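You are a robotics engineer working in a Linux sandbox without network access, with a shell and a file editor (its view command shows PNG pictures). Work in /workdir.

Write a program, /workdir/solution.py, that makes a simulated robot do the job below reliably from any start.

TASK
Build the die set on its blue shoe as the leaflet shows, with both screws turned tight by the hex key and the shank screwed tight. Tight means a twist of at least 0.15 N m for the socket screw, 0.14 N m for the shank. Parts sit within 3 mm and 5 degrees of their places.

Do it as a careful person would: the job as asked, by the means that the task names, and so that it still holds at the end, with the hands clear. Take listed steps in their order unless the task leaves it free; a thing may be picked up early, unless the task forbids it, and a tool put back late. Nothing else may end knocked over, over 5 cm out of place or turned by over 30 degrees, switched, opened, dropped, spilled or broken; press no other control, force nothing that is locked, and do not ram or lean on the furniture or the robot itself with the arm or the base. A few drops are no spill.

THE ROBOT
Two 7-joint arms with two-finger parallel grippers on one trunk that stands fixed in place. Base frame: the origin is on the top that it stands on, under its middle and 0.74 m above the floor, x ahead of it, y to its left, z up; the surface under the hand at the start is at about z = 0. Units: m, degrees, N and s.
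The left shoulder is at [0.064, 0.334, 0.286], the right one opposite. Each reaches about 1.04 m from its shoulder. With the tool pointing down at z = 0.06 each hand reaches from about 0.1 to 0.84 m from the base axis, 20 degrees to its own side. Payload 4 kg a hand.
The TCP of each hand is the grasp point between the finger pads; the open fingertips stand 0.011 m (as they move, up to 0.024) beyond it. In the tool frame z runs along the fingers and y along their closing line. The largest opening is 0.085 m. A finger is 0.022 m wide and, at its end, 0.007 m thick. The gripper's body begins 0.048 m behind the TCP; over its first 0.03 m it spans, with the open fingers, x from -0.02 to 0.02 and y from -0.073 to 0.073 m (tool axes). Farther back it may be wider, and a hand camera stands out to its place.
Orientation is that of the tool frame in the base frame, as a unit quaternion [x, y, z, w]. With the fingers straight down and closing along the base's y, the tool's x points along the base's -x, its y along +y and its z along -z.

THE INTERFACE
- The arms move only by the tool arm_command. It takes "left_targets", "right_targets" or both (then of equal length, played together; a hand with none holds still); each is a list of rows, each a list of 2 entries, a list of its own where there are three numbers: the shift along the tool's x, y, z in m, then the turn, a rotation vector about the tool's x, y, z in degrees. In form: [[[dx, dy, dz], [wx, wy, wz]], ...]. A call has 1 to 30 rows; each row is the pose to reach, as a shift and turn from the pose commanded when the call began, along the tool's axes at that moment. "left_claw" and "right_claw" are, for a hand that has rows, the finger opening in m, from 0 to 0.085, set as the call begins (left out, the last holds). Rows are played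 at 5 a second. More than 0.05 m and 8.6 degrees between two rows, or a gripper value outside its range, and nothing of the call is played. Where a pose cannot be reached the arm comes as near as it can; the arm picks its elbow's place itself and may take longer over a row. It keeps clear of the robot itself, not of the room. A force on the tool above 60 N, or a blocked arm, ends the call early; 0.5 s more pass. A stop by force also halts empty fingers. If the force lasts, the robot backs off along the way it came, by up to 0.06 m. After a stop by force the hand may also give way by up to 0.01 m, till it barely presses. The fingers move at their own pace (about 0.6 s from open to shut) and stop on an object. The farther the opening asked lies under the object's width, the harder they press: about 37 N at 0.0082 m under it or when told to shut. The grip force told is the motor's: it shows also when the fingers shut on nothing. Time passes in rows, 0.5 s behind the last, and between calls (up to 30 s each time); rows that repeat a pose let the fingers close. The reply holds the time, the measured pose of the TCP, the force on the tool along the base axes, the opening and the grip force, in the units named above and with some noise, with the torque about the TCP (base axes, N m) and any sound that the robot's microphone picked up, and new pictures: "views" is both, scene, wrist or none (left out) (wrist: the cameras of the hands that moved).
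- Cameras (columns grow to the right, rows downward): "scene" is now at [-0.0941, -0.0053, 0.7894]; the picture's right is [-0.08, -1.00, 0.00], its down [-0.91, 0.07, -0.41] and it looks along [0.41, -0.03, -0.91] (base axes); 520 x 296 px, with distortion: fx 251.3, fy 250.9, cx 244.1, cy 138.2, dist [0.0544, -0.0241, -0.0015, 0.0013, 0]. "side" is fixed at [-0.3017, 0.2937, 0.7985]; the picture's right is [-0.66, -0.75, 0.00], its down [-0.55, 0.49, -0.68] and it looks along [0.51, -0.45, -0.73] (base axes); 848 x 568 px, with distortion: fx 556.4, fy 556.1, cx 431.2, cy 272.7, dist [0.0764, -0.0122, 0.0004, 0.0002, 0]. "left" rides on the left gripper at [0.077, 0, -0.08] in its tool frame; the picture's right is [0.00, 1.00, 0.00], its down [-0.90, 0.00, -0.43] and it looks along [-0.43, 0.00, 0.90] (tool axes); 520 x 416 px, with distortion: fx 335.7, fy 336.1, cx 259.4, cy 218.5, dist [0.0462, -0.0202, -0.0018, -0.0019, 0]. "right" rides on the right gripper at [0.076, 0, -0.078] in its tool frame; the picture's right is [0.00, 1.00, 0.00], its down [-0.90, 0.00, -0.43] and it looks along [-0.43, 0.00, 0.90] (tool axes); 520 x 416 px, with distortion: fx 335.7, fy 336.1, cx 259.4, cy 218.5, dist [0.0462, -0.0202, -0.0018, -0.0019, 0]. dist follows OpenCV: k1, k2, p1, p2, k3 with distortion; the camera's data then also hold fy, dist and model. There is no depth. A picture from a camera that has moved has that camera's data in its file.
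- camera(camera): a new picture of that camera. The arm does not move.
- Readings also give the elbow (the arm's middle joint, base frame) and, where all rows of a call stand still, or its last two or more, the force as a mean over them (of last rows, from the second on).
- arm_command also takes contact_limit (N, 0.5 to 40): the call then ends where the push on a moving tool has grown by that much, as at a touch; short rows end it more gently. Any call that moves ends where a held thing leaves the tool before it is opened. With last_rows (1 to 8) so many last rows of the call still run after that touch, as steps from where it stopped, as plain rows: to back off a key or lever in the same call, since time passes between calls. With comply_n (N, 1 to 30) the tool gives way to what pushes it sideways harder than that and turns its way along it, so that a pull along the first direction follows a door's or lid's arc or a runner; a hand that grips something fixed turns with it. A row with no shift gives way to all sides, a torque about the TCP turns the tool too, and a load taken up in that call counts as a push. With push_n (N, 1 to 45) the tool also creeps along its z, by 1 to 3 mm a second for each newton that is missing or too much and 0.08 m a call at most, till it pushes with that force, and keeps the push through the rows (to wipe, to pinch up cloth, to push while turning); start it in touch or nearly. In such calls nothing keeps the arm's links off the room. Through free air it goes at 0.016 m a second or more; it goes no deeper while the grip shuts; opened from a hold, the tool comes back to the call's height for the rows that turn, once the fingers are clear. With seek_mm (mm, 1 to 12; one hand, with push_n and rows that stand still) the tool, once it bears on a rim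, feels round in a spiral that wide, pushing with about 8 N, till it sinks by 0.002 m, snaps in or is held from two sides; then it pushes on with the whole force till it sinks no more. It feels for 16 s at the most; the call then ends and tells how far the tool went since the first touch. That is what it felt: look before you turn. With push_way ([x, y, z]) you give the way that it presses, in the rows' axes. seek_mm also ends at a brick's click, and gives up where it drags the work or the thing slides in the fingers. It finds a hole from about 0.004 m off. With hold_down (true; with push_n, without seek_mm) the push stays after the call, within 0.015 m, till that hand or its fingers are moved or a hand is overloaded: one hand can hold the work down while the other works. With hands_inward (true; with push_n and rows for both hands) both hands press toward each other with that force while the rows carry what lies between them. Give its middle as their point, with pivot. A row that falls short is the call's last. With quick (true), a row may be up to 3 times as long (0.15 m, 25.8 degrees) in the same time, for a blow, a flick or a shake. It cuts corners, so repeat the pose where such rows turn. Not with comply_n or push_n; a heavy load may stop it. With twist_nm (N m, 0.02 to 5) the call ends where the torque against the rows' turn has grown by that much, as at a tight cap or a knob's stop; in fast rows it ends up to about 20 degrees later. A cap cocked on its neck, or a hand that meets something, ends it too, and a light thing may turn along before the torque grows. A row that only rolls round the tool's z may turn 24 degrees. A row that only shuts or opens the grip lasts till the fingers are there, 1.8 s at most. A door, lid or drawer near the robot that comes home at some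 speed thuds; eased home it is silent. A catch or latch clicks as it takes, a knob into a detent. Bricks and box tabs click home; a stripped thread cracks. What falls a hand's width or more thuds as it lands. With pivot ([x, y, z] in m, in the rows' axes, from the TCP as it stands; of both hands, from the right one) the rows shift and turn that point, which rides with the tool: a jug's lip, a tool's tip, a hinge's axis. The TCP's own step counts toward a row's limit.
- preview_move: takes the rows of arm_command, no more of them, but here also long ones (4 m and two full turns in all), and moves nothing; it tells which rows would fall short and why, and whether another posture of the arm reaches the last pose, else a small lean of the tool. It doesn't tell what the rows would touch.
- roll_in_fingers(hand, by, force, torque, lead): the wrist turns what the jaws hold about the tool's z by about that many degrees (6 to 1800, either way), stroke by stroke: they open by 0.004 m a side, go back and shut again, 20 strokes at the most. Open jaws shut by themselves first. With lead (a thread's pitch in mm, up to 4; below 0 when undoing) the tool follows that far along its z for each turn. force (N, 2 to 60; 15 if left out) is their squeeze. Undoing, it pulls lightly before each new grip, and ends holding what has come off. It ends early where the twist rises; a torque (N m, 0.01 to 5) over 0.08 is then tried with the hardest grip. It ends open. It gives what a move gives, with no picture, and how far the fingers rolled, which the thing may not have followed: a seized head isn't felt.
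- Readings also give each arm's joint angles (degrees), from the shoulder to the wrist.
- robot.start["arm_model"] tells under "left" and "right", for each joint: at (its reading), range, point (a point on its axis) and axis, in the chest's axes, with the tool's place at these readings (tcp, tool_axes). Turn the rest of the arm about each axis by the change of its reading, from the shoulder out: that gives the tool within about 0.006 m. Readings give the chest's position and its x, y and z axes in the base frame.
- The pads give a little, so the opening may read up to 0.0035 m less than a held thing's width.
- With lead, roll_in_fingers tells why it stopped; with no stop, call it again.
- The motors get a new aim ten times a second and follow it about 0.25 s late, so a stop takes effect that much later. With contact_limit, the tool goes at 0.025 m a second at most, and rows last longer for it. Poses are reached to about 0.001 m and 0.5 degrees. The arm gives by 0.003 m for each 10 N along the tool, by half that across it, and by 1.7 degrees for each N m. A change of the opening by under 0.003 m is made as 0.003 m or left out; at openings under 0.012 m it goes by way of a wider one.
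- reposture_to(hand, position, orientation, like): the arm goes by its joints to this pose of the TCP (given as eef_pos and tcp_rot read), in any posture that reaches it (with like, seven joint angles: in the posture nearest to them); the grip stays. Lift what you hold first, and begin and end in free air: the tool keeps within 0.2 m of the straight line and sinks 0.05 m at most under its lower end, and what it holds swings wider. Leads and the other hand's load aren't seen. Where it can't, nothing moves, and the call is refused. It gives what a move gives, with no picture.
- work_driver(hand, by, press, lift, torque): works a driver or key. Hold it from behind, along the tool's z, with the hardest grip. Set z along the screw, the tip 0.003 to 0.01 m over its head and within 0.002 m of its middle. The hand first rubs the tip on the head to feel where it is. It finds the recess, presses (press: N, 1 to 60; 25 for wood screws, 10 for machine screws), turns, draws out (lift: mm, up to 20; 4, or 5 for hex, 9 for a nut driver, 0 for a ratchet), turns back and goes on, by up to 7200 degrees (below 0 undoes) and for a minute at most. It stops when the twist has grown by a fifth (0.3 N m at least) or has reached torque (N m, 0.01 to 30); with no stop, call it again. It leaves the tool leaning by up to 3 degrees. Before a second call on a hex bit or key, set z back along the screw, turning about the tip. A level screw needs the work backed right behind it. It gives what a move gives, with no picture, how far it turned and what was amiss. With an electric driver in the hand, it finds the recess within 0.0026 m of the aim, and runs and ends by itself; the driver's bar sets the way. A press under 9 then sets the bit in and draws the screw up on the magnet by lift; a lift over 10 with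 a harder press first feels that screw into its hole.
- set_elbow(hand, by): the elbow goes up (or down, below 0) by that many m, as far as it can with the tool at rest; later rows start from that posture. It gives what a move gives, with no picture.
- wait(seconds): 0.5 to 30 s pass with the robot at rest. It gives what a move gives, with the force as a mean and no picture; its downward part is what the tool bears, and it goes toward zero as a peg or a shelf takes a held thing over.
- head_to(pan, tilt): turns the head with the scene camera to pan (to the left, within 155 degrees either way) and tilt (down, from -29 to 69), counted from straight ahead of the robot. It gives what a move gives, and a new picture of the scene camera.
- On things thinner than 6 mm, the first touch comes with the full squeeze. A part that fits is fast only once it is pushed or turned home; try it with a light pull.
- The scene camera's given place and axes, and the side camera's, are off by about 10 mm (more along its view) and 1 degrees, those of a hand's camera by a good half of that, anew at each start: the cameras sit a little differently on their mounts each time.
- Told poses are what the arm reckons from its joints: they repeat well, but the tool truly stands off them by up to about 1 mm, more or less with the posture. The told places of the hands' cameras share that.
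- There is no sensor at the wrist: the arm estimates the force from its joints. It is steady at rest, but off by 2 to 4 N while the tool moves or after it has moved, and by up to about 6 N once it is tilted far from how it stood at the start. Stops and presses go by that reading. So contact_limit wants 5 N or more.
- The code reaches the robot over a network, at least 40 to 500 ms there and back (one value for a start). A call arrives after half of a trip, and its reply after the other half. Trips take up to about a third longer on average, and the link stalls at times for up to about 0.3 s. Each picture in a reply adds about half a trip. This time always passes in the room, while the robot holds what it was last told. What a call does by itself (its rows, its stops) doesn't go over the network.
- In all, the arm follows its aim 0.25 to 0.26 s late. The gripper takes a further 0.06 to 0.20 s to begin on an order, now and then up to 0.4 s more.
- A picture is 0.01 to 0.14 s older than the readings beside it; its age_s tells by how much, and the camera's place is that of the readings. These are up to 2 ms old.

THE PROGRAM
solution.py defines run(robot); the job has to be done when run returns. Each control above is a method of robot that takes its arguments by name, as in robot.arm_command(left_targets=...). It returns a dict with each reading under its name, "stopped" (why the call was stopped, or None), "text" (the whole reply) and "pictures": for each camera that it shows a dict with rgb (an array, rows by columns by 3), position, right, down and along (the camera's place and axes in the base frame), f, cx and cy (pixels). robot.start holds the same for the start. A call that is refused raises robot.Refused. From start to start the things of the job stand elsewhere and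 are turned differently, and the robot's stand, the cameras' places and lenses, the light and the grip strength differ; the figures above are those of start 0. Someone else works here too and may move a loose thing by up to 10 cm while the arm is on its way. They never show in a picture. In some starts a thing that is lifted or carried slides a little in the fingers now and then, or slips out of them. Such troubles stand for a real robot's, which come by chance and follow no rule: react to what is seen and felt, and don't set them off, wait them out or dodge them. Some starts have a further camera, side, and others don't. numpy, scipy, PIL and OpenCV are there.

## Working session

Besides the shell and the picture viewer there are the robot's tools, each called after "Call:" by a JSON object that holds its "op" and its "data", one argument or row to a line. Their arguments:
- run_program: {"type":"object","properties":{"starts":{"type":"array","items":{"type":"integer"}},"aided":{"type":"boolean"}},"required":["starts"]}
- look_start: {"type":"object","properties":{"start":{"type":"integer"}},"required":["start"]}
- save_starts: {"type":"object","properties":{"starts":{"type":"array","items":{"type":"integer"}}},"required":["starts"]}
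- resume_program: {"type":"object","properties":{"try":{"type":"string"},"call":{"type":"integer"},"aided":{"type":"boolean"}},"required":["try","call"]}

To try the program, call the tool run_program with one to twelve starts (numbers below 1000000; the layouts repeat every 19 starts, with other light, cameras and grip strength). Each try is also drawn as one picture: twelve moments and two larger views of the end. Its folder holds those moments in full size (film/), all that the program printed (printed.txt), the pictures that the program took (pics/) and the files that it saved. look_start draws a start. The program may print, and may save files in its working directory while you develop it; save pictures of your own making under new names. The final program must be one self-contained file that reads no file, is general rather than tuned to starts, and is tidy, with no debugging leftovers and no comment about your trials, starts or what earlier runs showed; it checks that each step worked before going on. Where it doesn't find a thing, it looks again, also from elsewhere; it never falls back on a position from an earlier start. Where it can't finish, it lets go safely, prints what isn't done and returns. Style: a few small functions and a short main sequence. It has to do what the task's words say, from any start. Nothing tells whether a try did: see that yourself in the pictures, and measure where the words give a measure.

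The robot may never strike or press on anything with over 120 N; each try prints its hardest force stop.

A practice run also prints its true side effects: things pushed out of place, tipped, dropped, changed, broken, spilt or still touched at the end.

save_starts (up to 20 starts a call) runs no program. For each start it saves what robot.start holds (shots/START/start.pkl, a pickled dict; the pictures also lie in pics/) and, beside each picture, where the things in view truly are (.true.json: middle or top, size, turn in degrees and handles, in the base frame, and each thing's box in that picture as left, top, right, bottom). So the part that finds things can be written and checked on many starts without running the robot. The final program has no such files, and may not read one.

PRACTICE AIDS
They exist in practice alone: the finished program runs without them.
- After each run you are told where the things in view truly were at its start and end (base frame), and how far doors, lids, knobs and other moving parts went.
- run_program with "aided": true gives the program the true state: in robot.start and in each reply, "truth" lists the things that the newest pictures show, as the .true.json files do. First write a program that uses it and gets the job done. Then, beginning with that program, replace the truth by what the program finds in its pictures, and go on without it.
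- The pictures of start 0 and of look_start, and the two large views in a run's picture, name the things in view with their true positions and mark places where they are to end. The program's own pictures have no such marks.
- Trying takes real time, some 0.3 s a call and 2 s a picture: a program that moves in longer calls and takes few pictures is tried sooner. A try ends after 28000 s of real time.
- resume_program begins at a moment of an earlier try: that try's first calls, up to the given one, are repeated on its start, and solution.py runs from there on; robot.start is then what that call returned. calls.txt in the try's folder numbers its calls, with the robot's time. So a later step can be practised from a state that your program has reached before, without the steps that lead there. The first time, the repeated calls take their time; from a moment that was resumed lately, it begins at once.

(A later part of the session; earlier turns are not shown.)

```bash
cd /workdir; cat dev/a_world.py dev/b_arm.py
```

```text
"""Builds the die set on its shoe: die block, bush, stripper plate, screws, pillars, springs, top plate, punch, shank."""
from collections import Counter, namedtuple
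from functools import cache
from itertools import combinations, islice, product

import cv2
import numpy as np
from scipy.ndimage import maximum_filter, maximum_filter1d, uniform_filter1d
from scipy.optimize import least_squares
from scipy.spatial.transform import Rotation

MM = 0.001
UP = np.array([0.0, 0.0, 1.0])
inv, norm = np.linalg.inv, np.linalg.norm


class Trouble(Exception):
    """A step did not go as it should."""


# ---------------------------------------------------------------- poses (4 x 4 matrices; m and degrees)

def shift(x=0.0, y=0.0, z=0.0):
    pose = np.eye(4)
    pose[:3, 3] = x, y, z
    return pose


def turn(x=0.0, y=0.0, z=0.0):
    pose = np.eye(4)
    pose[:3, :3] = cv2.Rodrigues(np.radians([x, y, z]))[0]
    return pose


def apply(pose, points):
    return np.asarray(points) @ pose[:3, :3].T + pose[:3, 3]


def rotvec(pose):
    return Rotation.from_matrix(pose[:3, :3]).as_rotvec(degrees=True)


def heading(way):
    return np.degrees(np.arctan2(way[1], way[0]))


def wrap(angle):
    return (angle + 180) % 360 - 180


def swing(start, end):
    """The shortest turn that takes one direction into another."""
    axis = np.cross(start, end)
    if norm(axis) < 1e-9:
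        return turn(x=0 if np.dot(start, end) > 0 else 180)
    return turn(*axis / norm(axis) * np.degrees(np.arctan2(norm(axis), np.dot(start, end))))


def downward(place, yaw, pitch=0.0):
    """A tool pose with the fingers down and the camera toward yaw."""
    return shift(*place) @ turn(z=yaw) @ turn(x=180) @ turn(y=pitch)


def camera_pose(picture):
    pose = shift(*picture["position"])
    pose[:3, :3] = Rotation.from_matrix(np.c_[picture["right"], picture["down"], picture["along"]]).as_matrix()
    return pose


def line(start, goal, step=0.04):
    """Poses along the straight line to the goal."""
    way, angle = goal[:3, 3] - start[:3, 3], rotvec(inv(start) @ goal)
    count = min(int(max(norm(way) / step, norm(angle) / 8)) + 1, 30)
    return [shift(*way * k / count) @ start @ turn(*angle * k / count) for k in range(1, count + 1)]


# ---------------------------------------------------------------- the shapes of things (given in mm)

Solid = namedtuple("Solid", "frame half corner")


def slab(length, width, foot, top, corner=0.0, at=(0, 0), lean=np.eye(4)):
    """A prism with rounded corners."""
    frame = shift(at[0] * MM, at[1] * MM, (foot + top) / 2 * MM) @ lean
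    return Solid(frame, np.array([length, width, top - foot]) / 2 * MM, corner * MM)


def rod(diameter, foot, top, **where):
    return slab(diameter, diameter, foot, top, diameter / 2, **where)


def link(start, end, radius):
    """A rod between two points (m)."""
    frame = shift(*(start + end) / 2) @ swing(UP, end - start)
    return Solid(frame, np.array([radius, radius, norm(end - start) / 2]), radius)


def placed(pose, solids):
    return [solid._replace(frame=pose @ solid.frame) for solid in solids]


def distance(points, solids):
    """From each point to the nearest solid; below zero inside."""
    nearest = np.full(points.shape[:-1], 1.0)
    for frame, half, corner in solids:
        q = np.abs((points - frame[:3, 3]) @ frame[:3, :3]) - half + [corner, corner, 0]
        side = np.hypot(*np.moveaxis(np.maximum(q[..., :2], 0), -1, 0)) + np.minimum(q[..., :2].max(-1), 0) - corner
        gap = np.hypot(np.maximum(side, 0), np.maximum(q[..., 2], 0)) + np.minimum(np.maximum(side, q[..., 2]), 0)
        nearest = np.minimum(nearest, gap)
    return nearest


def skin(solid, spacing):
    """Points that cover a solid's surface."""
    axes = [np.linspace(-h, h, 2 * int(np.ceil(h / spacing)) + 1) for h in solid.half]
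    points = np.stack(np.meshgrid(*axes), -1).reshape(-1, 3)
    points = points[(np.abs(points) > solid.half - 1e-9).any(1)]
    core = np.clip(points[:, :2], solid.corner - solid.half[:2], solid.half[:2] - solid.corner)
    out = points[:, :2] - core
    points[:, :2] = core + out * np.minimum(1, solid.corner / np.maximum(norm(out, axis=1, keepdims=True), 1e-9))
    return apply(solid.frame, points)


Kind = namedtuple("Kind", "solids bevel rings colour rests symmetry", defaults=((0, 90), 0))
DOWELS, TAPPED, BORES = [(-21, 14), (21, -14)], [(21, 14), (-21, -14)], {"thin pillar": -56, "thick pillar": 56}
CORNER_HOLES = DOWELS + TAPPED

# solids: the most striking one first; rings: x, y, z and diameter of the rims of holes; rests: the tilts in which
# the thing can lie; symmetry: the turn about its axis that leaves it alike (0 for round things)
KINDS = {
    "shoe": Kind([slab(156, 84, 0, 20, 8)] + [rod(7, 20, 42, at=at) for at in DOWELS], 0.2,
                 [(-56, 0, 20, 19), (56, 0, 20, 23), (0, 0, 19, 12)] + [(*at, 19, 8.5) for at in TAPPED],
                 "blue", (0,), 360),
    "hex key": Kind([rod(16, 70, 146, lean=turn(y=90)), rod(8, 66, 150, lean=turn(y=90)), rod(6.7, 0, 100)], 0, [],
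                    "red", (0, 87), 180),
    "spring": Kind([rod(30.4, 0, 50)], 0, [(0, 0, 50, 21)], "red"),
    "stripper plate": Kind([slab(60, 48, 0, 12, 4)], 0.2, [(0, 0, 11, 11.5)] + [(*at, 11, 8.5) for at in CORNER_HOLES],
                           "brass", (0,), 180),
    "top plate": Kind([slab(146, 40, 0, 12, 10), rod(25, 12, 19, at=(-56, 0)), rod(29, 12, 19, at=(56, 0)),
                       rod(26.5, 12, 20.5)], 0.2, [(-56, 0, 19, 16.5), (56, 0, 19, 20.5), (0, 0, 19.5, 10.5)],
                      "blue", (0,), 360),
    "die block": Kind([slab(60, 48, 0, 16, 4)], 0.2, [(0, 0, 15, 20.5)] + [(*at, 15, 8.3) for at in CORNER_HOLES],
                      "grey", (0,), 180),
    "thick pillar": Kind([rod(20, 0, 100)], 1.5, [], "grey"),
    "thin pillar": Kind([rod(16, 0, 100)], 1.6, [], "grey"),
    "shank": Kind([rod(35, 0, 24), rod(20, 24, 52)], 1.2, [], "grey", (0, 106, 91)),
    "screw": Kind([rod(13, 38, 46), rod(8, 0, 38)], 0.5, [], "dark", (86, 180)),
    "punch": Kind([rod(16, 46, 56), rod(10, 0, 46)], 0.3, [], "grey", (0, 86, 180)),
    "bush": Kind([rod(20, 0, 16)], 0.8, [(0, 0, 16, 10.5)], "grey"),
    "leaflet": Kind([slab(420, 2, -16, 281, lean=turn(x=-26.8))], 0, [], "grey", (0,), 360),
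}


class Thing:
    def __init__(self, kind, pose):
        self.kind, self.pose, self.shape = kind, pose, KINDS[kind]
        self.height = max(solid.frame[2, 3] + np.abs(solid.frame[2, :3]) @ solid.half for solid in self.shape.solids)

    @property
    def solids(self):
        return placed(self.pose, self.shape.solids)

    @property
    def middle(self):
        return apply(self.pose, UP * self.height / 2)

    @property
    def upright(self):
        return self.pose[2, 2] > 0.9

    @property
    def lying(self):
        return abs(self.pose[2, 2]) < 0.9


def resting(kind, place, yaw, tilt=0.0, level=0.0):
    """A thing with its middle over place, tilted from upright about its x axis and bearing on the given level."""
    thing = Thing(kind, turn(z=yaw) @ turn(x=tilt))
    lowest = min(skin(solid, 0.01)[:, 2].min() for solid in thing.solids)
    thing.pose = shift(*(np.asarray(place[:2]) - thing.middle[:2]), level - lowest) @ thing.pose
    return thing


# ---------------------------------------------------------------- the arms

OPEN = 0.085
STILL = [[0, 0, 0], [0, 0, 0]]
CHANCE = np.random.default_rng(0)
HAND_BODY = [slab(38, 86, -100, -66, 8), slab(36, 56, -66, -48), slab(20, 36, -120, -82, at=(-43, 0)),
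             slab(26, 28, -111, -85, at=(79, 0), lean=turn(y=-25)), slab(36, 14, -122, -102, at=(52, 0)),
             rod(78, -160, -99), slab(50, 92, -172, -133, 8, at=(58, 0)), rod(86, -310, -160)]
BODY_POINTS = np.concatenate([skin(solid, max(0.015, min(solid.half) * 0.75)) for solid in HAND_BODY])


def fingertip(opening):
    """How far the fingertips stand beyond the TCP."""
    return np.interp(opening, [0, 0.016, 0.035, 0.048, 0.06, 0.07, OPEN],
                     [0.024, 0.0244, 0.0232, 0.0214, 0.019, 0.0164, 0.011])


def bar(start, end, width):
    """A link of a finger between two pivots (their y and z in the tool's frame)."""
    frame = shift(0, *(start + end) / 2 * MM) @ turn(x=heading(end - start)) @ turn(y=90)
    return Solid(frame, np.array([7, norm(end - start) / 2 + 7, width / 2]) * MM, 7 * MM)


def finger_solids(opening):
    tip, gap = fingertip(opening) / MM, opening / 2 / MM
    root, joint, heel, knuckle, drive = np.array([(13, -77), (gap + 7.5, tip - 44.5), (gap + 25.5, tip - 51),
                                                  (min(56 + gap / 3, 62), -63.5 - 0.56 * gap), (36, -83)])
    finger = [slab(22, 7.5, tip - 38, tip, at=(0, gap + 3.75)), slab(15, 7, tip - 38, tip - 6, at=(0, gap + 10)),
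              bar(root, joint, 38), bar(joint, heel, 27), bar(heel, knuckle, 27), bar(knuckle, drive, 14)]
    return finger + placed(turn(z=180), finger)


@cache
def finger_points(millimetres):
    return np.concatenate([skin(solid, 0.012) for solid in finger_solids(millimetres * MM)])


def outline(opening, load=()):
    """Points on the fingers and on what they carry, in the tool's frame."""
    return np.concatenate([finger_points(round(opening / MM))] + [skin(solid, 0.011) for solid in load])


class Arm:
    def __init__(self, robot, name):
        self.robot, self.name = robot, name
        self.side = 1 if name == "left" else -1
        model = robot.start["arm_model"][name]
        points = np.array(model["point"]) + robot.start["chest position"]
        self.shoulder = np.array([*points[0, :2], points[1, 2]])
        self.upper, self.fore = norm(points[3] - points[1]), norm(points[5] - points[3])
        self.hand = norm(np.array(model["tcp"]) - model["point"][5])
        self.base = link(self.shoulder * [1, 1, 0], self.shoulder + UP * 0.06, 0.058)
        self.wound = model["at"][6] * model["axis"][6][2]
        self.mount = self.load = self.grip = self.hold = None
        self.read(robot.start)
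        self.home, self.camera = self.pose, inv(self.pose) @ camera_pose(robot.start["pictures"][name])

    def read(self, reply):
        self.pose = shift(*reply[f"{self.name}_eef_pos"])
        self.pose[:3, :3] = Rotation.from_quat(reply[f"{self.name}_tcp_rot"]).as_matrix()
        self.opening = reply[f"{self.name}_grip_width"]
        self.joints = reply[f"{self.name}_joint angles"]
        self.elbow = np.array(reply[f"{self.name}_elbow"])
        if self.load:
            self.load.pose = self.pose @ self.grip
        return reply

    def is_at(self, pose, within):
        miss = inv(self.pose) @ pose
        return max(norm(miss[:3, 3]), 0.1 * norm(np.radians(rotvec(miss)))) < within

    def wrist(self, pose):
        return pose[:3, 3] - self.hand * pose[:3, 2]

    def posture(self, pose):
        """The lean, bend, roll, nod and spin of the joints for a tool pose with the elbow up, and the elbow's place."""
        way = self.wrist(pose) - self.shoulder
        bend = np.arccos(np.clip((way @ way - self.upper ** 2 - self.fore ** 2) / (2 * self.upper * self.fore), -1, 1))
        lean = np.arctan2(norm(way[:2]), way[2])
        lean -= np.arctan2(self.fore * np.sin(bend), self.upper + self.fore * np.cos(bend))
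        upper_arm = turn(z=heading(way)) @ turn(y=np.degrees(lean))
        rest = (upper_arm @ turn(y=np.degrees(bend)))[:3, :3].T @ pose[:3, :3]
        angles = (np.degrees(lean), np.degrees(bend), heading(rest[:, 2]),
                  np.degrees(np.arccos(np.clip(rest[2, 2], -1, 1))), heading([rest[2, 0], -rest[2, 1]]))
        return angles, self.shoulder + upper_arm[:3, 2] * self.upper

    def slack(self, pose):
        """How many degrees the posture for a pose keeps from the nearest limit or stretched joint."""
        lean, bend, roll, nod, spin = self.posture(pose)[0]
        return min(lean + 2, bend - 15, 143 - bend, 120 - abs(roll), nod - 10, 113 - nod, 168 - abs(spin))

    def solids(self, pose, elbow):
        return ([self.base, link(self.shoulder, elbow, 0.058), link(elbow, self.wrist(pose), 0.055)]
                + placed(pose, HAND_BODY + finger_solids(self.opening)))

    def clearance(self, poses, points, solids):
        """The least room between the solids and this arm at any of the poses; points are those of outline()."""
        poses = np.array(poses)
        places, axes = poses[:, None, :3, 3], poses[:, :3, :3].transpose(0, 2, 1)
        spine = places + np.outer([0.04, -0.04, -0.12, -0.2, -0.28], UP) @ axes
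        joints = np.array([[self.wrist(pose), self.posture(pose)[1], self.shoulder] for pose in poses])
        limbs = np.linspace(joints[:, :2], joints[:, 1:], 8)
        tips, body = places + points @ axes, places + BODY_POINTS @ axes
        room = min(body[..., 2].min() - 0.004, distance(limbs, solids).min() - 0.06)
        for solid in solids + [self.base]:
            near = distance(spine, [solid]).min(1) < 0.15
            if near.any():
                room = min(room, distance(tips[near], [solid]).min(), distance(body[near], [solid]).min() - 0.002)
        return room

    def polar(self, pose):
        """A tool pose as the wrist's bearing and reach from the shoulder, the height, the tilt and the spin."""
        way = self.wrist(pose) - self.shoulder
        own = turn(z=-heading(way)) @ pose
        tilt = swing(-UP, own[:3, 2])
        return np.array([heading(way), norm(way[:2]), pose[2, 3], *rotvec(tilt)[:2], heading((tilt.T @ own)[:, 0])])

    def unpolar(self, bearing, reach, height, tilt_x=0.0, tilt_y=0.0, spin=0.0):
        pose = turn(z=bearing) @ turn(tilt_x, tilt_y) @ downward((0, 0, 0), spin)
        place = self.shoulder + apply(turn(z=bearing), [reach, 0, 0]) + self.hand * pose[:3, 2]
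        return shift(place[0], place[1], height) @ pose

    def arc(self, start, end):
        """Poses that lead round the shoulder from one pose to another, a row apart."""
        first, last = self.polar(start), self.polar(end)
        probe = [self.unpolar(*state) for state in np.linspace(first, last, 7)]
        steps = [inv(a) @ b for a, b in zip(probe, probe[1:])]
        pace = 0.028 if self.load else 0.046
        count = int(6 * max(max(norm(step[:3, 3]) / pace, norm(rotvec(step)) / 8) for step in steps)) + 1
        return [self.unpolar(*state) for state in np.linspace(first, last, count + 1)[1:]]

    def courses(self, start, goal, points, roundabout):
        """The poses at which a way may bend: straight over the start, maybe one with the arm drawn in, and
        straight over the goal. Roundabout ones are picked by chance."""
        for drawn_in, floor in product((False, True), (0.07, 0.1, 0.135, 0.17, 0.22, 0.29, 0.04)):
            floors = CHANCE.uniform(0.02, 0.25, 2) if roundabout else (floor, floor)
            stops = [shift(z=max(low - apply(pose, points)[:, 2].min(), 0)) @ pose
                     for pose, low in zip((start, goal), floors)]
            near, far = sorted(map(self.polar, stops), key=lambda state: state[1])
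            middle = near + (far - near) * (CHANCE.random(6) if roundabout else 0.7)
            if roundabout:
                middle[1:3] = CHANCE.uniform((0.3, 0.12), (0.55, 0.42))
                middle[3:] *= CHANCE.random(3) < 0.7
            else:
                middle[1] = 0.38
            yield [stops[0], self.unpolar(*middle), stops[1]] if drawn_in or roundabout else stops

    def route(self, start, goal, points, solids, roundabout=False):
        """A roomy way up from the start, across and down to the goal; None if there is none."""
        best, most, tightest = None, 0.003, min(self.clearance([start], points, solids) - 0.001, 0.001)
        for stops in self.courses(start, goal, points, roundabout):
            across = [pose for a, b in zip(stops, stops[1:]) for pose in self.arc(a, b)]
            if min(map(self.slack, across)) < min(self.slack(start), 0):
                continue
            halves = [line(a, b, 0.03)[0] for a, b in zip(stops[:1] + across, across)]
            free = self.clearance(across + halves, points, solids)
            if (free > most and self.clearance(line(start, stops[0], 0.015), points, solids) > tightest
                    and self.clearance(line(stops[-1], goal, 0.015), points, solids) > 0.001):
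                best, most = line(start, stops[0]) + across + line(stops[-1], goal), free + 0.002
            if most > 0.017:
                break
        return best

    def rows(self, poses):
        rows, last = [], np.zeros(3)
        for pose in poses:
            step = inv(self.pose) @ pose
            angle = rotvec(step)
            last = min(angle, angle * (1 - 360 / max(norm(angle), 1e-9)), key=lambda a: norm(a - last))
            rows.append([step[:3, 3].tolist(), last.tolist()])
        return rows

    def can_follow(self, *legs):
        rows = self.rows([pose for leg in legs for pose in leg[::-int(np.ceil(len(leg) / (30 // len(legs))))][::-1]])
        return "fall short" not in self.robot.preview_move(**{f"{self.name}_targets": rows})["text"]

    def command(self, rows, opening=None, **options):
        """Plays the rows; tells why they were stopped, if they were."""
        if opening is not None:
            options[f"{self.name}_claw"] = float(np.clip(opening, 0, OPEN))
        stopped = self.read(self.robot.arm_command(**{f"{self.name}_targets": rows}, **options))["stopped"] or ""
        if self.load and "left the tool" in stopped:
            raise Trouble(f"the {self.load.kind} slipped out of the fingers")
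        return stopped

    def follow(self, poses, opening=None):
        """Goes through the poses in free air; tells whether the arm could reach the last."""
        for first in range(0, len(poses), 29):
            chunk = poses[first:first + 29]
            stopped = self.command(self.rows(chunk + chunk[-1:]), opening)
            if not stopped and not self.is_at(chunk[-1], 0.0015):
                stopped = self.command(self.rows(line(self.pose, chunk[-1], 0.01)))
            if stopped:
                raise Trouble(f"the {self.name} arm was {stopped}")
            if not self.is_at(chunk[-1], 0.004):
                return False
        return True

    def move(self, goal, opening=None, step=0.04):
        if not self.follow(line(self.pose, goal, step), opening):
            raise Trouble(f"the {self.name} arm did not get there")

    def travel(self, goal, solids):
        """Goes to the goal round the solids, if there is a way; tells whether it got there."""
        points = outline(self.opening, placed(self.grip, self.load.shape.solids) if self.load else [])
        if self.slack(goal) > 0 and self.clearance([goal], points, solids) > 0.001:
            for attempt in range(10):
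                way = self.route(self.pose, goal, points, solids, roundabout=attempt > 0)
                if way and self.can_follow(way) and self.follow(way):
                    self.raise_elbow()
                    return True
        return False

    def feel(self, goal, force, step=0.005):
        """Goes straight to the goal, or till it meets that force; tells whether it did."""
        return bool(self.command(self.rows(line(self.pose, goal, step)), contact_limit=force))

    def fingers(self, opening):
        self.command([STILL], opening)

    def push(self, force, rows=10, **options):
        """Presses straight down with that force."""
        self.command([STILL] * rows, push_n=force, push_way=(-self.pose[2, :3]).tolist(), **options)

    def raise_elbow(self):
        """Brings the elbow back up to where the plans expect it."""
        if self.posture(self.pose)[1][2] > self.elbow[2] + 0.012:
            self.read(self.robot.set_elbow(hand=self.name, by=0.2))

    def face_front(self):
        """Turns the shoulder round if it reaches out backward, where it would soon come to the end of its range."""
        if abs(self.joints[2]) > 90:
            lean, bend, _, nod, _ = self.posture(self.pose)[0]
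            self.read(self.robot.reposture_to(
                hand=self.name, position=self.pose[:3, 3].tolist(),
                orientation=Rotation.from_matrix(self.pose[:3, :3]).as_quat().tolist(),
                like=[-self.side * self.polar(self.pose)[0], lean, 0, bend, 0, nod, self.joints[6]]))
```

```bash
cd /workdir; cat dev/c_eyes.py
```

```text
# ---------------------------------------------------------------- pictures

def colour_maps(rgb):
    """How much each pixel is of each colour (0 to 1), judged against the wood of the bench."""
    r, g, b = cv2.split(np.log(cv2.GaussianBlur(np.float32(rgb), (0, 0), 0.7) + 12))
    tones = np.dstack([r - g, b - g, (r + g + b) / 3])
    wood = tones[(abs(tones[..., 0] - 0.22) < 0.17) & (abs(tones[..., 1] + 0.35) < 0.25) & (tones[..., 2] > 4.3)]
    wood = np.median(np.float32([*wood[::23], (0.17, -0.29, 4.9)]), axis=0)
    richness = np.clip((wood[0] - wood[1]) / 0.47, 0.6, 1.1)
    warm, cool, light = cv2.split((tones - wood) / np.float32([richness, richness, 1]))
    red = np.clip((warm + 0.5 * cool - 0.09) / 0.1, 0, 1)
    blue = np.clip((-warm - 0.22) / 0.1, 0, 1)
    dark = np.clip((-light - 0.8) / 0.6, 0, 1) * np.clip((cool + 0.12) / 0.12, 0, 1) * (1 - red)
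    steel = np.clip((0.5 * cool - 0.8 * warm - 0.15 * np.clip(light, -0.25, 0.3) - 0.1) / 0.07, 0, 1)
    grey = np.maximum(steel * (1 - red), dark)
    glare = np.clip((light - 0.3) / 0.1, 0, 1) * (1 - red)
    brass = np.maximum(np.clip((-warm - np.maximum(0.53 * cool, 0.3 * cool) - 0.035) / 0.04, 0, 1), glare) * (1 - blue)
    return {"grey": grey, "dark": dark, "blue": (blue + grey) / 2, "red": red, "brass": brass}


class View:
    """A picture freed of its distortion, the place of its camera, and the solids that stood in the way."""

    def __init__(self, picture, blockers, told, mount=None):
        self.lens = np.array([[picture["f"], 0, picture["cx"]], [0, picture.get("fy", picture["f"]), picture["cy"]], UP])
        self.size, self.blockers = picture["rgb"].shape[1::-1], blockers
        distortion = np.array(picture.get("dist", np.zeros(5)), float)
        maps = cv2.initUndistortRectifyMap(self.lens, distortion, None, self.lens, self.size, cv2.CV_32FC1)
        self.rgb = cv2.remap(picture["rgb"], *maps, cv2.INTER_CUBIC, borderMode=cv2.BORDER_REPLICATE)
        self.frame = cv2.remap(np.ones(self.rgb.shape[:2], np.float32), *maps, cv2.INTER_NEAREST)
        self.colours, self.told = colour_maps(self.rgb), told
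        self.correct(np.zeros(6) if mount is None else mount)

    def correct(self, mount):
        self.pose = self.told @ shift(*mount[:3]) @ turn(*mount[3:])
        self.place, self.projection = self.pose[:3, 3], self.lens @ inv(self.pose)[:3]

    def carry(self, motion):
        """Moves the camera, and with it what stood in its way."""
        self.told, self.blockers = motion @ self.pose, placed(motion, self.blockers)
        self.correct(np.zeros(6))

    def pixels(self, points):
        own = apply(self.projection, points)
        return own[..., :2] / np.maximum(own[..., 2:], 0.01)

    def ground(self, pixels):
        ways = np.c_[pixels, np.ones(len(pixels))] @ (self.pose[:3, :3] @ inv(self.lens)).T
        return self.place - ways * self.place[2] / np.minimum(ways[:, 2:], -0.05)

    def in_the_way(self, solids):
        """The solids and the robot, less what carries the camera."""
        return [solid for solid in solids + self.blockers if distance(self.place, [solid]) > 0.022]

    def sees(self, points, solids):
        """Which of the points are in the picture and hidden by none of the solids."""
        sight, size = np.linspace(points.mean(0), self.place, 30), np.ptp(points, axis=0).max()
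        solids = [solid for solid in self.in_the_way(solids) if distance(sight, [solid]).min() < size + 0.02]
        length = norm(sight[-1] - sight[0])
        steps = np.geomspace(0.0025, length - 0.03, 36)
        probes = points[:, None] + (self.place - points[:, None]) * steps[:, None] / length
        clear = (distance(probes, solids) > 0.03 * steps - 0.0005).all(1)
        return clear & (sample(self.frame, self.pixels(points)[None])[0] > 0.99)

    def uncovered(self, solids):
        """1 where the picture shows neither the robot nor any of the solids."""
        mask = self.frame.copy()
        for solid in self.in_the_way(solids):
            points = skin(solid._replace(half=solid.half + 0.002), max(solid.half) / (2 if max(solid.half) < 0.1 else 12))
            points = points[(points - self.place) @ self.pose[:3, 2] > 0.02]
            if len(points):
                cv2.fillConvexPoly(mask, cv2.convexHull(np.int32(np.clip(self.pixels(points), -9999, 9999))), 0)
        return mask

    def from_above(self, image, area, level):
        """The image as a map of an area at that level."""
        plane = (shift(z=level) @ area.corner)[:, [0, 1, 3]] * [CELL, CELL, 1]
        return cv2.warpPerspective(image, self.projection @ plane, area.cells,
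                                   flags=cv2.INTER_LINEAR | cv2.WARP_INVERSE_MAP)


def sample(image, pixels):
    return cv2.remap(image, np.float32(pixels), None, cv2.INTER_LINEAR)


def calibrate(views):
    """How a hand's camera truly sits on its mount: its views must then agree on the grain of the bench top."""
    sift = cv2.SIFT_create(1500, contrastThreshold=0.008, enable_precise_upscale=True)
    found = [sift.detectAndCompute(cv2.cvtColor(view.rgb, cv2.COLOR_RGB2GRAY), None) for view in views]
    spots = [np.array([spot.pt for spot in keys]) for keys, _ in found]
    pairs = []
    for i, j in combinations(range(len(views)), 2):
        matches = cv2.BFMatcher().knnMatch(found[i][1], found[j][1], k=2)
        one, two = np.reshape([(a.queryIdx, a.trainIdx) for a, b in matches if a.distance < 0.8 * b.distance],
                              (-1, 2)).astype(int).T
        near = norm(views[i].ground(spots[i][one]) - views[j].ground(spots[j][two]), axis=1) < 0.03
        pairs.append((views[i], spots[i][one[near]], views[j], spots[j][two[near]]))

    def gaps(mount):
        for view in views:
            view.correct(mount)
        return np.concatenate([(a.ground(one) - b.ground(two))[:, :2].ravel() for a, one, b, two in pairs])

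    mount = np.zeros(6)
    for scale in (0.004, 0.001, 0.0004):
        mount = least_squares(gaps, mount, loss="cauchy", f_scale=scale, x_scale=[1, 1, 1, 200, 200, 200]).x
    gaps(mount)
    return mount


# ---------------------------------------------------------------- finding things

CELL, SPAN = 0.002, 160
Area = namedtuple("Area", "corner cells")
IN_RACK = {"thin pillar": 0.006, "thick pillar": 0.006, "hex key": 0.005}


@cache
def rims(kind):
    """Points on a kind's rims, each with a second one a little farther along."""
    shape = KINDS[kind]
    loops = [(frame @ shift(z=end * half[2]), half[:2] - shape.bevel * MM, corner - shape.bevel * MM)
             for frame, half, corner in shape.solids for end in (-1, 1)]
    loops += [(shift(x * MM, y * MM, z * MM), np.full(2, d / 2 * MM), d / 2 * MM) for x, y, z, d in shape.rings]
    pairs = []
    for frame, half, corner in loops:
        angles = np.radians(np.arange(1, 362, 2))
        ways = np.c_[np.cos(angles), np.sin(angles)]
        loop = np.sign(ways) * (half - corner) + ways * corner
        along = np.r_[0, np.cumsum(norm(np.diff(loop, axis=0), axis=1))]
        stops = np.linspace(0, along[-1], int(np.clip(along[-1] / 0.003, 16, 80)), endpoint=False)[:, None] + [0, 1e-4]
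        pairs.append(apply(frame, np.stack([*(np.interp(stops, along, column) for column in loop.T), 0 * stops], -1)))
    return np.concatenate(pairs)


def contours(thing, eye):
    """A thing's rims, and the lines along which its sides turn away from the eye."""
    pairs = [apply(thing.pose, rims(thing.kind))]
    for frame, half, corner in thing.solids:
        across = np.cross(UP, apply(inv(frame), eye))
        stops = np.linspace(-half[2], half[2], int(np.clip(half[2] / 0.0015, 3, 40)))[1:-1, None] + [0, 1e-4]
        for way in (across, -across):
            edge = np.sign(way) * (half - corner) + way / max(norm(way), 1e-9) * corner
            pairs.append(apply(frame, edge + stops[..., None] * UP))
    return np.concatenate(pairs)


def edge_profiles(view, things, solids, motions):
    """How strong an edge the picture shows across each visible contour point, at quarter-pixel steps,
    and by how many such steps each of the motions moves that point."""
    pairs = np.concatenate([contours(thing, view.place) for thing in things])
    pairs = pairs[view.sees(pairs[:, 0], solids + [solid for thing in things for solid in thing.solids])]
    if not len(pairs):
        return np.zeros((0, 2 * SPAN + 1)), np.zeros((0, len(motions)))
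    spots, ahead = view.pixels(pairs[:, 0]), view.pixels(pairs[:, 1])
    normals = (ahead - spots)[:, ::-1] * [1, -1] / norm(ahead - spots, axis=1, keepdims=True)
    strip = sample(np.float32(view.rgb), spots[:, None] + normals[:, None] * np.arange(-SPAN - 4, SPAN + 5)[:, None] / 4)
    step = norm((strip[:, 8:] - strip[:, :-8]) @ [[1 / 3, 2, 0], [1 / 3, -2, -2], [1 / 3, 0, 2]], axis=-1)
    step /= uniform_filter1d(strip.mean(-1), 49)[:, 4:-4] + 25
    rates = [((view.pixels(apply(motion, pairs[:, 0])) - spots) * normals).sum(1) * 4 for motion in motions]
    return step / (step + 0.4), np.transpose(rates)


def fit(things, views, solids, frame, freedom, reach, angle):
    """Moves the things together, by up to reach and angle about the frame's free axes, onto the edges in the views.
    Tells how plainly the views show their edges there."""
    limits = np.diag(np.repeat([reach, angle], 3))[np.array(freedom) > 0]
    trials = np.array(list(product(np.linspace(-1, 1, 11), repeat=len(limits))))

    def motion(step):
        return frame @ shift(*step[:3]) @ turn(*step[3:]) @ inv(frame)

    for _ in range(3):
        parts = [edge_profiles(view, things, solids, [motion(limit / 10) for limit in limits]) for view in views]
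        strength, rates = (np.concatenate(part) for part in zip(*parts))
        if len(strength) < 12:
            return 0.0
        blurred = maximum_filter1d(strength, 1 + 2 * int(np.abs(rates).sum(1).mean() / 2))
        stops = np.clip(np.rint(10 * trials @ rates.T).astype(int) + SPAN, 0, 2 * SPAN)
        scores = blurred[np.arange(len(strength)), stops].mean(1) - 0.01 * (trials ** 2).sum(1)
        step = motion(trials[scores.argmax()] @ limits)
        for thing in things:
            thing.pose = step @ thing.pose
        limits = limits / 3.5
    edges = strength[:, SPAN - 2:SPAN + 3].max(1) - np.median(strength[:, SPAN - 40:SPAN + 41], axis=1)
    return edges.sum() / max(len(edges), 22 * len(views))


def template(thing):
    """Weights for a map from above: above zero on the thing, below zero round it."""
    cells = np.arange(-int(0.1 / CELL), int(0.1 / CELL) + 1) * CELL
    grid = np.stack(np.meshgrid(cells, cells, np.linspace(0, thing.middle[2] * 2, 12)), -1)
    gap = distance(grid, thing.solids).min(-1)
    on, round_it = gap < 0.0005, (gap > 0.002) & (gap < 0.008)
    for x, y, _, diameter in thing.shape.rings if thing.upright else ():
        on &= norm(grid[:, :, 0, :2] - [x * MM, y * MM], axis=-1) > diameter / 2 * MM
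    rim = int(np.abs(cells)[round_it.any(0) | round_it.any(1)].max() * 1.2 / CELL) + 1
    middle = slice(max(len(cells) // 2 - rim, 0), len(cells) // 2 + rim + 1)
    return np.float32(on / on.sum() - round_it / round_it.sum())[middle, middle]


def candidates(kind, tilt, views, masks, area):
    """The few poses in which the colours of the views speak most for such a thing, with their scores."""
    level = 0 if tilt else IN_RACK.get(kind, 0)
    model = resting(kind, (0, 0), 0, tilt, level)
    face = model.solids[0]
    height = face.frame[2, 3] + (face.half[2] if face.frame[2, 2] > 0.9 else 0)
    maps = sum(view.from_above(np.dstack([view.colours[model.shape.colour] * mask, mask]), area, height)
               for view, mask in zip(views, masks))
    field, weights = (maps[..., 0] + 0.03) / (maps[..., 1] + 0.1), template(model)
    yaws = np.arange(0, 360 if model.lying else model.shape.symmetry or 1, 10)
    turns = [cv2.getRotationMatrix2D((len(weights) // 2,) * 2, -float(yaw), 1) for yaw in yaws]
    scores = np.array([cv2.filter2D(field, -1, cv2.warpAffine(weights, each, weights.shape)) for each in turns])
    best = scores.max(0)
    peaks = np.argwhere((best == maximum_filter(best, 11)) & (best > 0.25))
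    for row, column in sorted(peaks, key=lambda peak: -best[tuple(peak)])[:4]:
        place, there = apply(area.corner, [column * CELL, row * CELL, 0]), scores[:, row, column]
        for step in range(0, len(yaws), 3):
            index = (there.argmax() + step) % len(yaws)
            if step == 18 or there[index] > 0.85 * there.max():
                yield there.max(), resting(kind, place, heading(area.corner[:, 0]) + yaws[index], tilt, level)


def best_views(thing, views, solids):
    probes = apply(thing.pose, rims(thing.kind)[::5, 0])
    shown = [view.sees(probes, solids).mean() / norm(view.place - thing.middle) ** 2 for view in views]
    return [views[i] for i in np.argsort(shown)[::-1][:4] if shown[i] > 0]


def refine(things, views, solids, reach=0.004, angle=6.0):
    """Fits things that rest on the bench as one to the best few views of them."""
    lead, views = things[0], best_views(things[0], views, solids)
    freedom = 1, 1, 0, 0, 0, bool(lead.shape.symmetry) or lead.lying
    return fit(things, views, solids, shift(*lead.middle), freedom, reach, angle) if views else 0.0


def find(kind, views, solids, area):
    """A thing of that kind in the area, apart from the solids; None if the views show none."""
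    masks = [view.uncovered(solids) for view in views]
    guesses = [guess for tilt in KINDS[kind].rests for guess in candidates(kind, tilt, views, masks, area)]
    found, most = None, 0.055
    for score, thing in sorted(guesses, key=lambda guess: -guess[0]):
        if score * 0.45 > most:
            score *= refine([thing], views, solids, 0.004, 12 if thing.lying else 6)
            found, most = (thing, score) if score > most else (found, most)
    return found


def fit_leaflet(leaflet, views, reach, angle):
    """Moves the leaflet to where the views show white paper just inside its rim, and none just outside."""
    sheet, along, ends = leaflet.shape.solids[0], np.linspace(-1, 1, 15), np.ones(15)
    rim = np.c_[np.r_[along, along, ends, -ends], np.zeros(60), np.r_[ends, -ends, along, along]]
    images = [np.dstack([view.rgb[..., 2], view.uncovered([])]) for view in views]
    for scale in (1, 0.3, 0.1):
        bands = apply(sheet.frame, np.concatenate([rim * (sheet.half + side * scale * reach / 7) for side in (-1, 1)]))
        poses = [leaflet.pose @ shift(x * reach, y * reach) @ turn(z=yaw * angle)
                 for x, y, yaw in product(np.linspace(-scale, scale, 11), repeat=3)]
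        points, contrast = np.array([apply(pose, bands) for pose in poses]), 0
        for view, image in zip(views, images):
            inside, outside = np.split(sample(image, view.pixels(points)), 2, axis=1)
            contrast += ((inside - outside)[..., 0] * (inside * outside)[..., 1]).sum(1)
        leaflet.pose = poses[contrast.argmax()]


def tint(things, views, solids):
    """How much the top of the first thing has its colour in the views."""
    top = skin(things[0].solids[0], 0.004)
    top = top[top[:, 2] > top[:, 2].max() - 0.003]
    solids = solids + [solid for thing in things[1:] for solid in thing.solids]
    tones = [sample(view.colours[things[0].shape.colour], view.pixels(top)[None])[0, view.sees(top, solids)]
             for view in best_views(things[0], views, solids)]
    return np.concatenate(tones + [[0.0]]).mean()


def copies(things):
    return [Thing(thing.kind, thing.pose) for thing in things]


def shows(views, things, solids):
    """Whether the views show the things about where they are thought to be; if so, fits them to the views."""
    near, far = copies(things), copies(things)
    fits = (refine(near, views, solids), near), (refine(far, views, solids, 0.013, 18) - 0.04, far)
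    plain, seen = max(fits, key=lambda pair: pair[0])
    if plain < 0.14 or plain < 0.2 and tint(seen, views, solids) < 0.3:
        return False
    for thing, better in zip(things, seen):
        thing.pose = better.pose
    return True
```

```bash
cd /workdir; sed -n 1,260p dev/d_bench.py
```

```text
# ---------------------------------------------------------------- the bench

HEAD_POST = [rod(104, 0, 80), slab(180, 60, 78, 110, 8, at=(-20, 0)),
             link(np.array([0.03, 0, 0.1]), np.array([-0.09, 0, 0.8]), 0.028)]
# From the shoe as it stands at first: the wall, the shelf on it, and the tins and cartons under that.
BACK = [slab(3000, 100, 0, 2000, at=(0, 520)), slab(3000, 200, 725, 1000, at=(0, 380)),
        slab(3000, 150, 0, 210, at=(0, 395))]
ANYTHING = slab(1100, 560, 0, 125, at=(0, -50))
RACKS = {"thin pillar": [slab(150, 36, 0, 23, at=(56, 0)), slab(196, 24, 0, 8, at=(56, 0))],
         "hex key": [slab(130, 36, 0, 34, at=(-36, 0)), slab(176, 24, 0, 8, at=(-36, 0))]}
STOCK = ["hex key", "spring", "spring", "stripper plate", "top plate", "die block", "thick pillar", "thin pillar",
         "shank", "screw", "screw", "punch", "bush"]


class Bench:
    """What is known of the things on the bench, and the two arms that work at it."""

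    def __init__(self, robot):
        self.robot, self.arms = robot, [Arm(robot, "left"), Arm(robot, "right")]
        self.fixed, self.racks = list(HEAD_POST), {}
        self.loose, self.die = [], []
        self.frame = self.leaflet = self.stand = None
        self.working = self.arms[0]

    @property
    def idle(self):
        return self.arms[self.working is self.arms[0]]

    def solids(self, *but):
        things = [thing for thing in self.loose + self.die if thing not in but]
        return self.fixed + sum(self.racks.values(), []) + [solid for thing in things for solid in thing.solids]

    def obstacles(self, arm, *but):
        """What is in an arm's way once it is the working one."""
        other, pose = (self.idle, self.idle.pose) if arm is self.working else (self.working, self.working.home)
        return self.solids(*but) + other.solids(pose, other.posture(pose)[1])

    def view(self, camera, picture=None):
        picture = picture or self.robot.camera(camera=camera)["pictures"][camera]
        blockers = [solid for arm in self.arms for solid in arm.solids(arm.pose, arm.elbow)]
        for arm in self.arms:
            if arm.name == camera:
                return View(picture, blockers, arm.pose @ arm.camera, arm.mount)
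        return View(picture, blockers, camera_pose(picture))

    def try_to_go(self, arm, goal):
        self.use(arm)
        return arm.is_at(goal, 0.001) or arm.travel(goal, self.obstacles(arm))

    def go(self, arm, goal):
        if not self.try_to_go(arm, goal):
            raise Trouble(f"the {arm.name} arm has no clear way")

    def use(self, arm):
        """Sends the other arm home."""
        if self.working is not arm:
            self.go(self.working, self.working.home)
            self.working = arm

    def send_idle(self, goals):
        """Brings the idle arm to the first of the goals that it can reach, clear of the working hand as that turns."""
        arm = self.working
        solids = self.solids() + arm.solids(arm.pose, arm.elbow) + placed(arm.pose, [rod(280, -170, 0)])
        if not any(room(self.idle, goal, 0, OPEN, solids) > 0.003 and self.idle.travel(goal, solids) for goal in goals):
            raise Trouble(f"the {self.idle.name} arm has no clear way")

    def dismiss_idle(self):
        if not self.idle.is_at(self.idle.home, 0.01):
            self.send_idle([self.idle.home])


def find_bearings(bench):
    """Finds the shoe with the head camera: the bench is laid out square to it."""
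    area, view = Area(shift(0.05, -0.5), (300, 500)), bench.view("scene", bench.robot.start["pictures"]["scene"])
    for pan in (0, 25, -25, None):
        shoe = find("shoe", [view], [], area)
        if shoe:
            bench.frame = shoe.pose @ turn(z=0 if shoe.pose[0, 1] > 0 else 180)
            bench.fixed += placed(bench.frame, BACK)
            return
        if pan is not None:
            view = bench.view("scene", bench.robot.head_to(pan=pan, tilt=60)["pictures"]["scene"])
    raise Trouble("the shoe was not found")


def spread_arms(bench):
    """Gives each arm a home out to its side, as far as the wall allows, and sends it there."""
    solids = bench.fixed + placed(bench.frame, [ANYTHING, slab(1100, 200, 0, 265, at=(0, 385))])
    for arm in sorted(bench.arms, key=lambda arm: -abs(arm.pose[1, 3])):
        bearing, *_, spin = arm.polar(arm.pose @ turn(z=0.6 * arm.wound))
        arm.move(arm.unpolar(bearing, 0.38, 0.32, spin=spin), OPEN)
        arm.raise_elbow()
        arm.face_front()
        if not any(arm.travel(arm.unpolar(bearing * arm.side, 0.38, 0.32), solids)
                   for bearing in (70, 45, 20, 0, -10, -20, -30)):
            raise Trouble(f"the {arm.name} arm has no room")
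        arm.home = arm.pose


def find_leaflet(bench):
    bench.leaflet = Thing("leaflet", bench.frame @ shift(y=0.29))
    reply = bench.robot.head_to(pan=heading(bench.leaflet.middle), tilt=55)
    fit_leaflet(bench.leaflet, [bench.view("scene", reply["pictures"]["scene"])], 0.14, 12)


def sweep(bench, arm, offset):
    """Pictures from above of all that lies on an arm's side of the bench."""
    poses, rings = [], [(0.36, 0.26, 0, -20), (0.32, 0.27)]
    for bearing in (40, 5, -30, -60, -85):
        poses += [arm.unpolar((bearing + offset) * arm.side, *ring) for ring in rings]
        rings.reverse()
    if arm.mount is None:
        place = (*bench.frame[:2, 3], 0.17)
        poses += [downward(place, heading(place - arm.shoulder) + spin * arm.side, pitch)
                  for spin, pitch in ((95, -12), (0, 0), (-95, 0))]
    bench.use(arm)
    arm.fingers(OPEN)
    views = [bench.view(arm.name) for pose in poses if bench.try_to_go(arm, pose)]
    if arm.mount is None:
        arm.mount = calibrate(views)
    return views


def take_stock(bench, views):
    """Brings what is known of the things up to date with the views; tells the kinds that are missing."""
    area = Area(bench.frame @ shift(-0.56, -0.34), (520, 295))
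    if not bench.die or not shows(views, bench.die, bench.solids(*bench.die)):
        shoe = find("shoe", views, bench.fixed, area)
        if not shoe:
            return ["shoe"]
        step = shoe.pose @ inv(bench.die[0].pose) if bench.die else None
        bench.die = [shoe] + [Thing(thing.kind, step @ thing.pose) for thing in bench.die[1:]]
    bench.loose = [thing for thing in bench.loose if shows(views, [thing], bench.solids(thing))]
    missing = []
    for kind, count in Counter(STOCK).items():
        for _ in range(count - sum(thing.kind == kind for thing in bench.loose + bench.die)):
            thing = find(kind, views, bench.solids(), area)
            if not thing:
                missing.append(kind)
                continue
            bench.loose.append(thing)
            if kind in RACKS and kind not in bench.racks and thing.upright:
                bench.racks[kind] = placed(shift(*thing.pose[:2, 3]) @ turn(*rotvec(bench.frame)), RACKS[kind])
    return missing


def survey(bench):
    """Looks the bench over, and again from elsewhere while something is missing."""
    views, fixed = [], bench.fixed
    for offset in (0, -15):
        if not bench.die:
            unsure = placed(bench.leaflet.pose @ shift(0, -0.02, 0.01), bench.leaflet.shape.solids)
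            bench.fixed = fixed + unsure + placed(bench.frame, [ANYTHING])
        for arm in sorted(bench.arms, key=lambda arm: arm is not bench.working):
            views += sweep(bench, arm, offset)
        if not bench.die:
            fit_leaflet(bench.leaflet, views, 0.04, 4)
            fixed = fixed + [solid._replace(half=solid.half + [0.01, 0.002, 0]) for solid in bench.leaflet.solids]
        bench.fixed = fixed
        if not take_stock(bench, views):
            return


# ---------------------------------------------------------------- taking and setting down

# Where a thing is held: how far up its axis, how wide it is there, and how far the fingers reach below that (mm).
HOLDS = {"die block": (8, 48, 6), "bush": (12, 20, 4.5), "stripper plate": (6, 48, 4.5), "screw": (42, 13, 5.5),
         "thin pillar": (85, 16, 10), "thick pillar": (85, 20, 10), "spring": (38, 30, 10), "top plate": (6, 40, 4.5),
         "punch": (51, 16, 8), "shank": (43, 20, 14), "hex key": (108, 16, 20)}
ON_SHAFT, LEANING = (64, 6.3), (-20, -30, -40, 40, 50, 60)
PLAY, LIFT, HOVER, STAND_DEPTH = 0.009, 0.045, 0.012, 0.029
Grasp = namedtuple("Grasp", "pick grip hold width bother")
Plan = namedtuple("Plan", "arm grasp opening goal")


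def closings(thing, anyhow):
    """How the fingers can close on a thing: the height on its axis and the width there (mm), and the tool's yaw."""
    height, width = ON_SHAFT if thing.kind == "hex key" and thing.lying else HOLDS[thing.kind][:2]
    if not thing.lying and not thing.shape.symmetry:
        return [(height, width, yaw) for yaw in range(0, 360, 15)]
    ways, length = [(height, width, 0)] + [(height, 60, 90)] * (width == 48), thing.height / MM
    if anyhow and thing.lying:
        ways += [(length / 2, length, 90)] * int(length < 70)
        for height in (0.55 * length, 0.2 * length):
            body = min(thing.shape.solids, key=lambda solid: distance(UP * height * MM, [solid]))
            ways.append((height, 2 * body.half[1] / MM, 0))
    along = heading(thing.pose[:, 2 if thing.lying else 0])
    return [(height, width, along + yaw + flip) for height, width, yaw in ways for flip in (0, 180)]


def grasps(thing, pitches, anyhow):
    """Tool poses with the lowest corner of the pads just under a hold. A rod that is only to be got out of a tight
    place may also be taken askew, so that the closing fingers turn it, or with the hand leaning to one side."""
    twists = list(product((0, 20, -20), (0, 10, -10))) if anyhow and thing.lying else [(0, 0)]
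    for (height, width, yaw), pitch, (skew, roll) in product(closings(thing, anyhow), pitches, twists):
        point, corner = apply(thing.pose, UP * height * MM), [-0.011 * np.sign(pitch), 0, fingertip(width * MM)]
        under = min(HOLDS[thing.kind][2] * MM, point[2] - 0.0005 - 0.00025 * abs(roll))
        hand = (shift(*point) @ turn(z=yaw) @ shift(corner[0] * np.cos(np.radians(2 * pitch)), 0, -under)
                @ turn(x=180 + roll) @ turn(y=pitch) @ shift(*np.negative(corner)))
        pose = thing.pose if thing.pose[2, 2] > -0.9 else shift(*thing.pose[:3, 3]) @ turn(z=yaw + 90) @ turn(x=180)
        if not (roll and width > 25):
            yield Grasp(shift(*point) @ turn(z=skew) @ shift(*-point) @ hand, inv(hand) @ pose, height * MM, width * MM,
                        abs(skew) / 2 + abs(roll) * (4 if width < 12 else 1) + 5 * (width != HOLDS[thing.kind][1]))


def span(thing, grasp):
    """How wide the fingers have to be to come down round a thing."""
    points = np.concatenate([skin(solid, 0.004) for solid in thing.solids])
    own = apply(inv(grasp.pick), points - np.outer([0, 0.005, 0.01, 0.02], UP)[:, None])
    between = (abs(own[..., 0]) < 0.013) & (own[..., 2] < fingertip(grasp.width) + 0.002)
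    return 2 * abs(own[..., 1][between]).max(initial=grasp.width / 2)


def awkwardness(arm, pose):
    """Leaning is awkward, most of all with the camera low; so are a wound wrist and a long or short reach."""
    lean, (_, reach, *_, spin) = np.degrees(np.arcsin(pose[2, 0])), arm.polar(pose)
    return lean ** 2 / (40 if lean > 0 else 20) + abs(spin) / 10 + 60 * abs(reach - 0.42) + 300 * max(reach - 0.6, 0)


def room(arm, pose, rise, opening, solids):
    """How much room the hand has at a pose and straight above it; none if the arm cannot be there."""
    poses = line(shift(z=rise + 0.01) @ pose, pose, 0.015)
    if min(arm.slack(pose), arm.slack(poses[0])) < 2:
        return 0.0
    return arm.clearance(poses, outline(opening), solids)


def plans(bench, thing, goals, rise, pitches, anyhow=False):
    """The ways to take a thing and bring it, from rise above, down to one of the goals; the easiest first."""
    def cost(arm, grasp):
        lean = np.degrees(np.arcsin((goals[0] @ inv(grasp.grip))[2, 0]))
        return (awkwardness(arm, grasp.pick) + lean ** 2 / (40 if lean > 0 else 10) + grasp.bother
                + 10 * (arm is not bench.working))

    picks = [(arm, grasp) for grasp in grasps(thing, pitches, anyhow) for arm in bench.arms
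             if (goals[0] @ inv(grasp.grip))[2, 2] < -0.2 and arm.slack(grasp.pick) > 2]
    picks.sort(key=lambda pick: cost(*pick))
    solids, measured = {arm: bench.obstacles(arm, thing) for arm in bench.arms}, {}
    for (least, most), (index, (arm, grasp)) in product([(0.006, 9), (0.002, 0.006), (-9, 0.002)], enumerate(picks)):
        if index not in measured:
            opening = span(thing, grasp) + PLAY - 0.003 * anyhow
            measured[index] = opening, room(arm, grasp.pick, LIFT, opening, solids[arm])
        opening, free = measured[index]
        if free < 0.0005 or not least < free - grasp.bother / 5 * MM <= most:
            continue
        for goal in sorted(goals, key=lambda goal: awkwardness(arm, goal @ inv(grasp.grip))):
            place = goal @ inv(grasp.grip)
            if room(arm, place, rise, grasp.width + PLAY, solids[arm]) > 0.001:
                load = outline(grasp.width, placed(grasp.grip, thing.shape.solids))
                carry = arm.route(shift(z=LIFT) @ grasp.pick, shift(z=rise) @ place, load, solids[arm])
                if carry:
                    yield Plan(arm, grasp, opening, goal), carry + [place]
                    break


def choose(bench, *task):
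    """The easiest plan that the robot can follow, or None."""
    for plan, carry in islice(plans(bench, *task), 25):
        arm, pick = plan.arm, plan.grasp.pick
        bench.use(arm)
```

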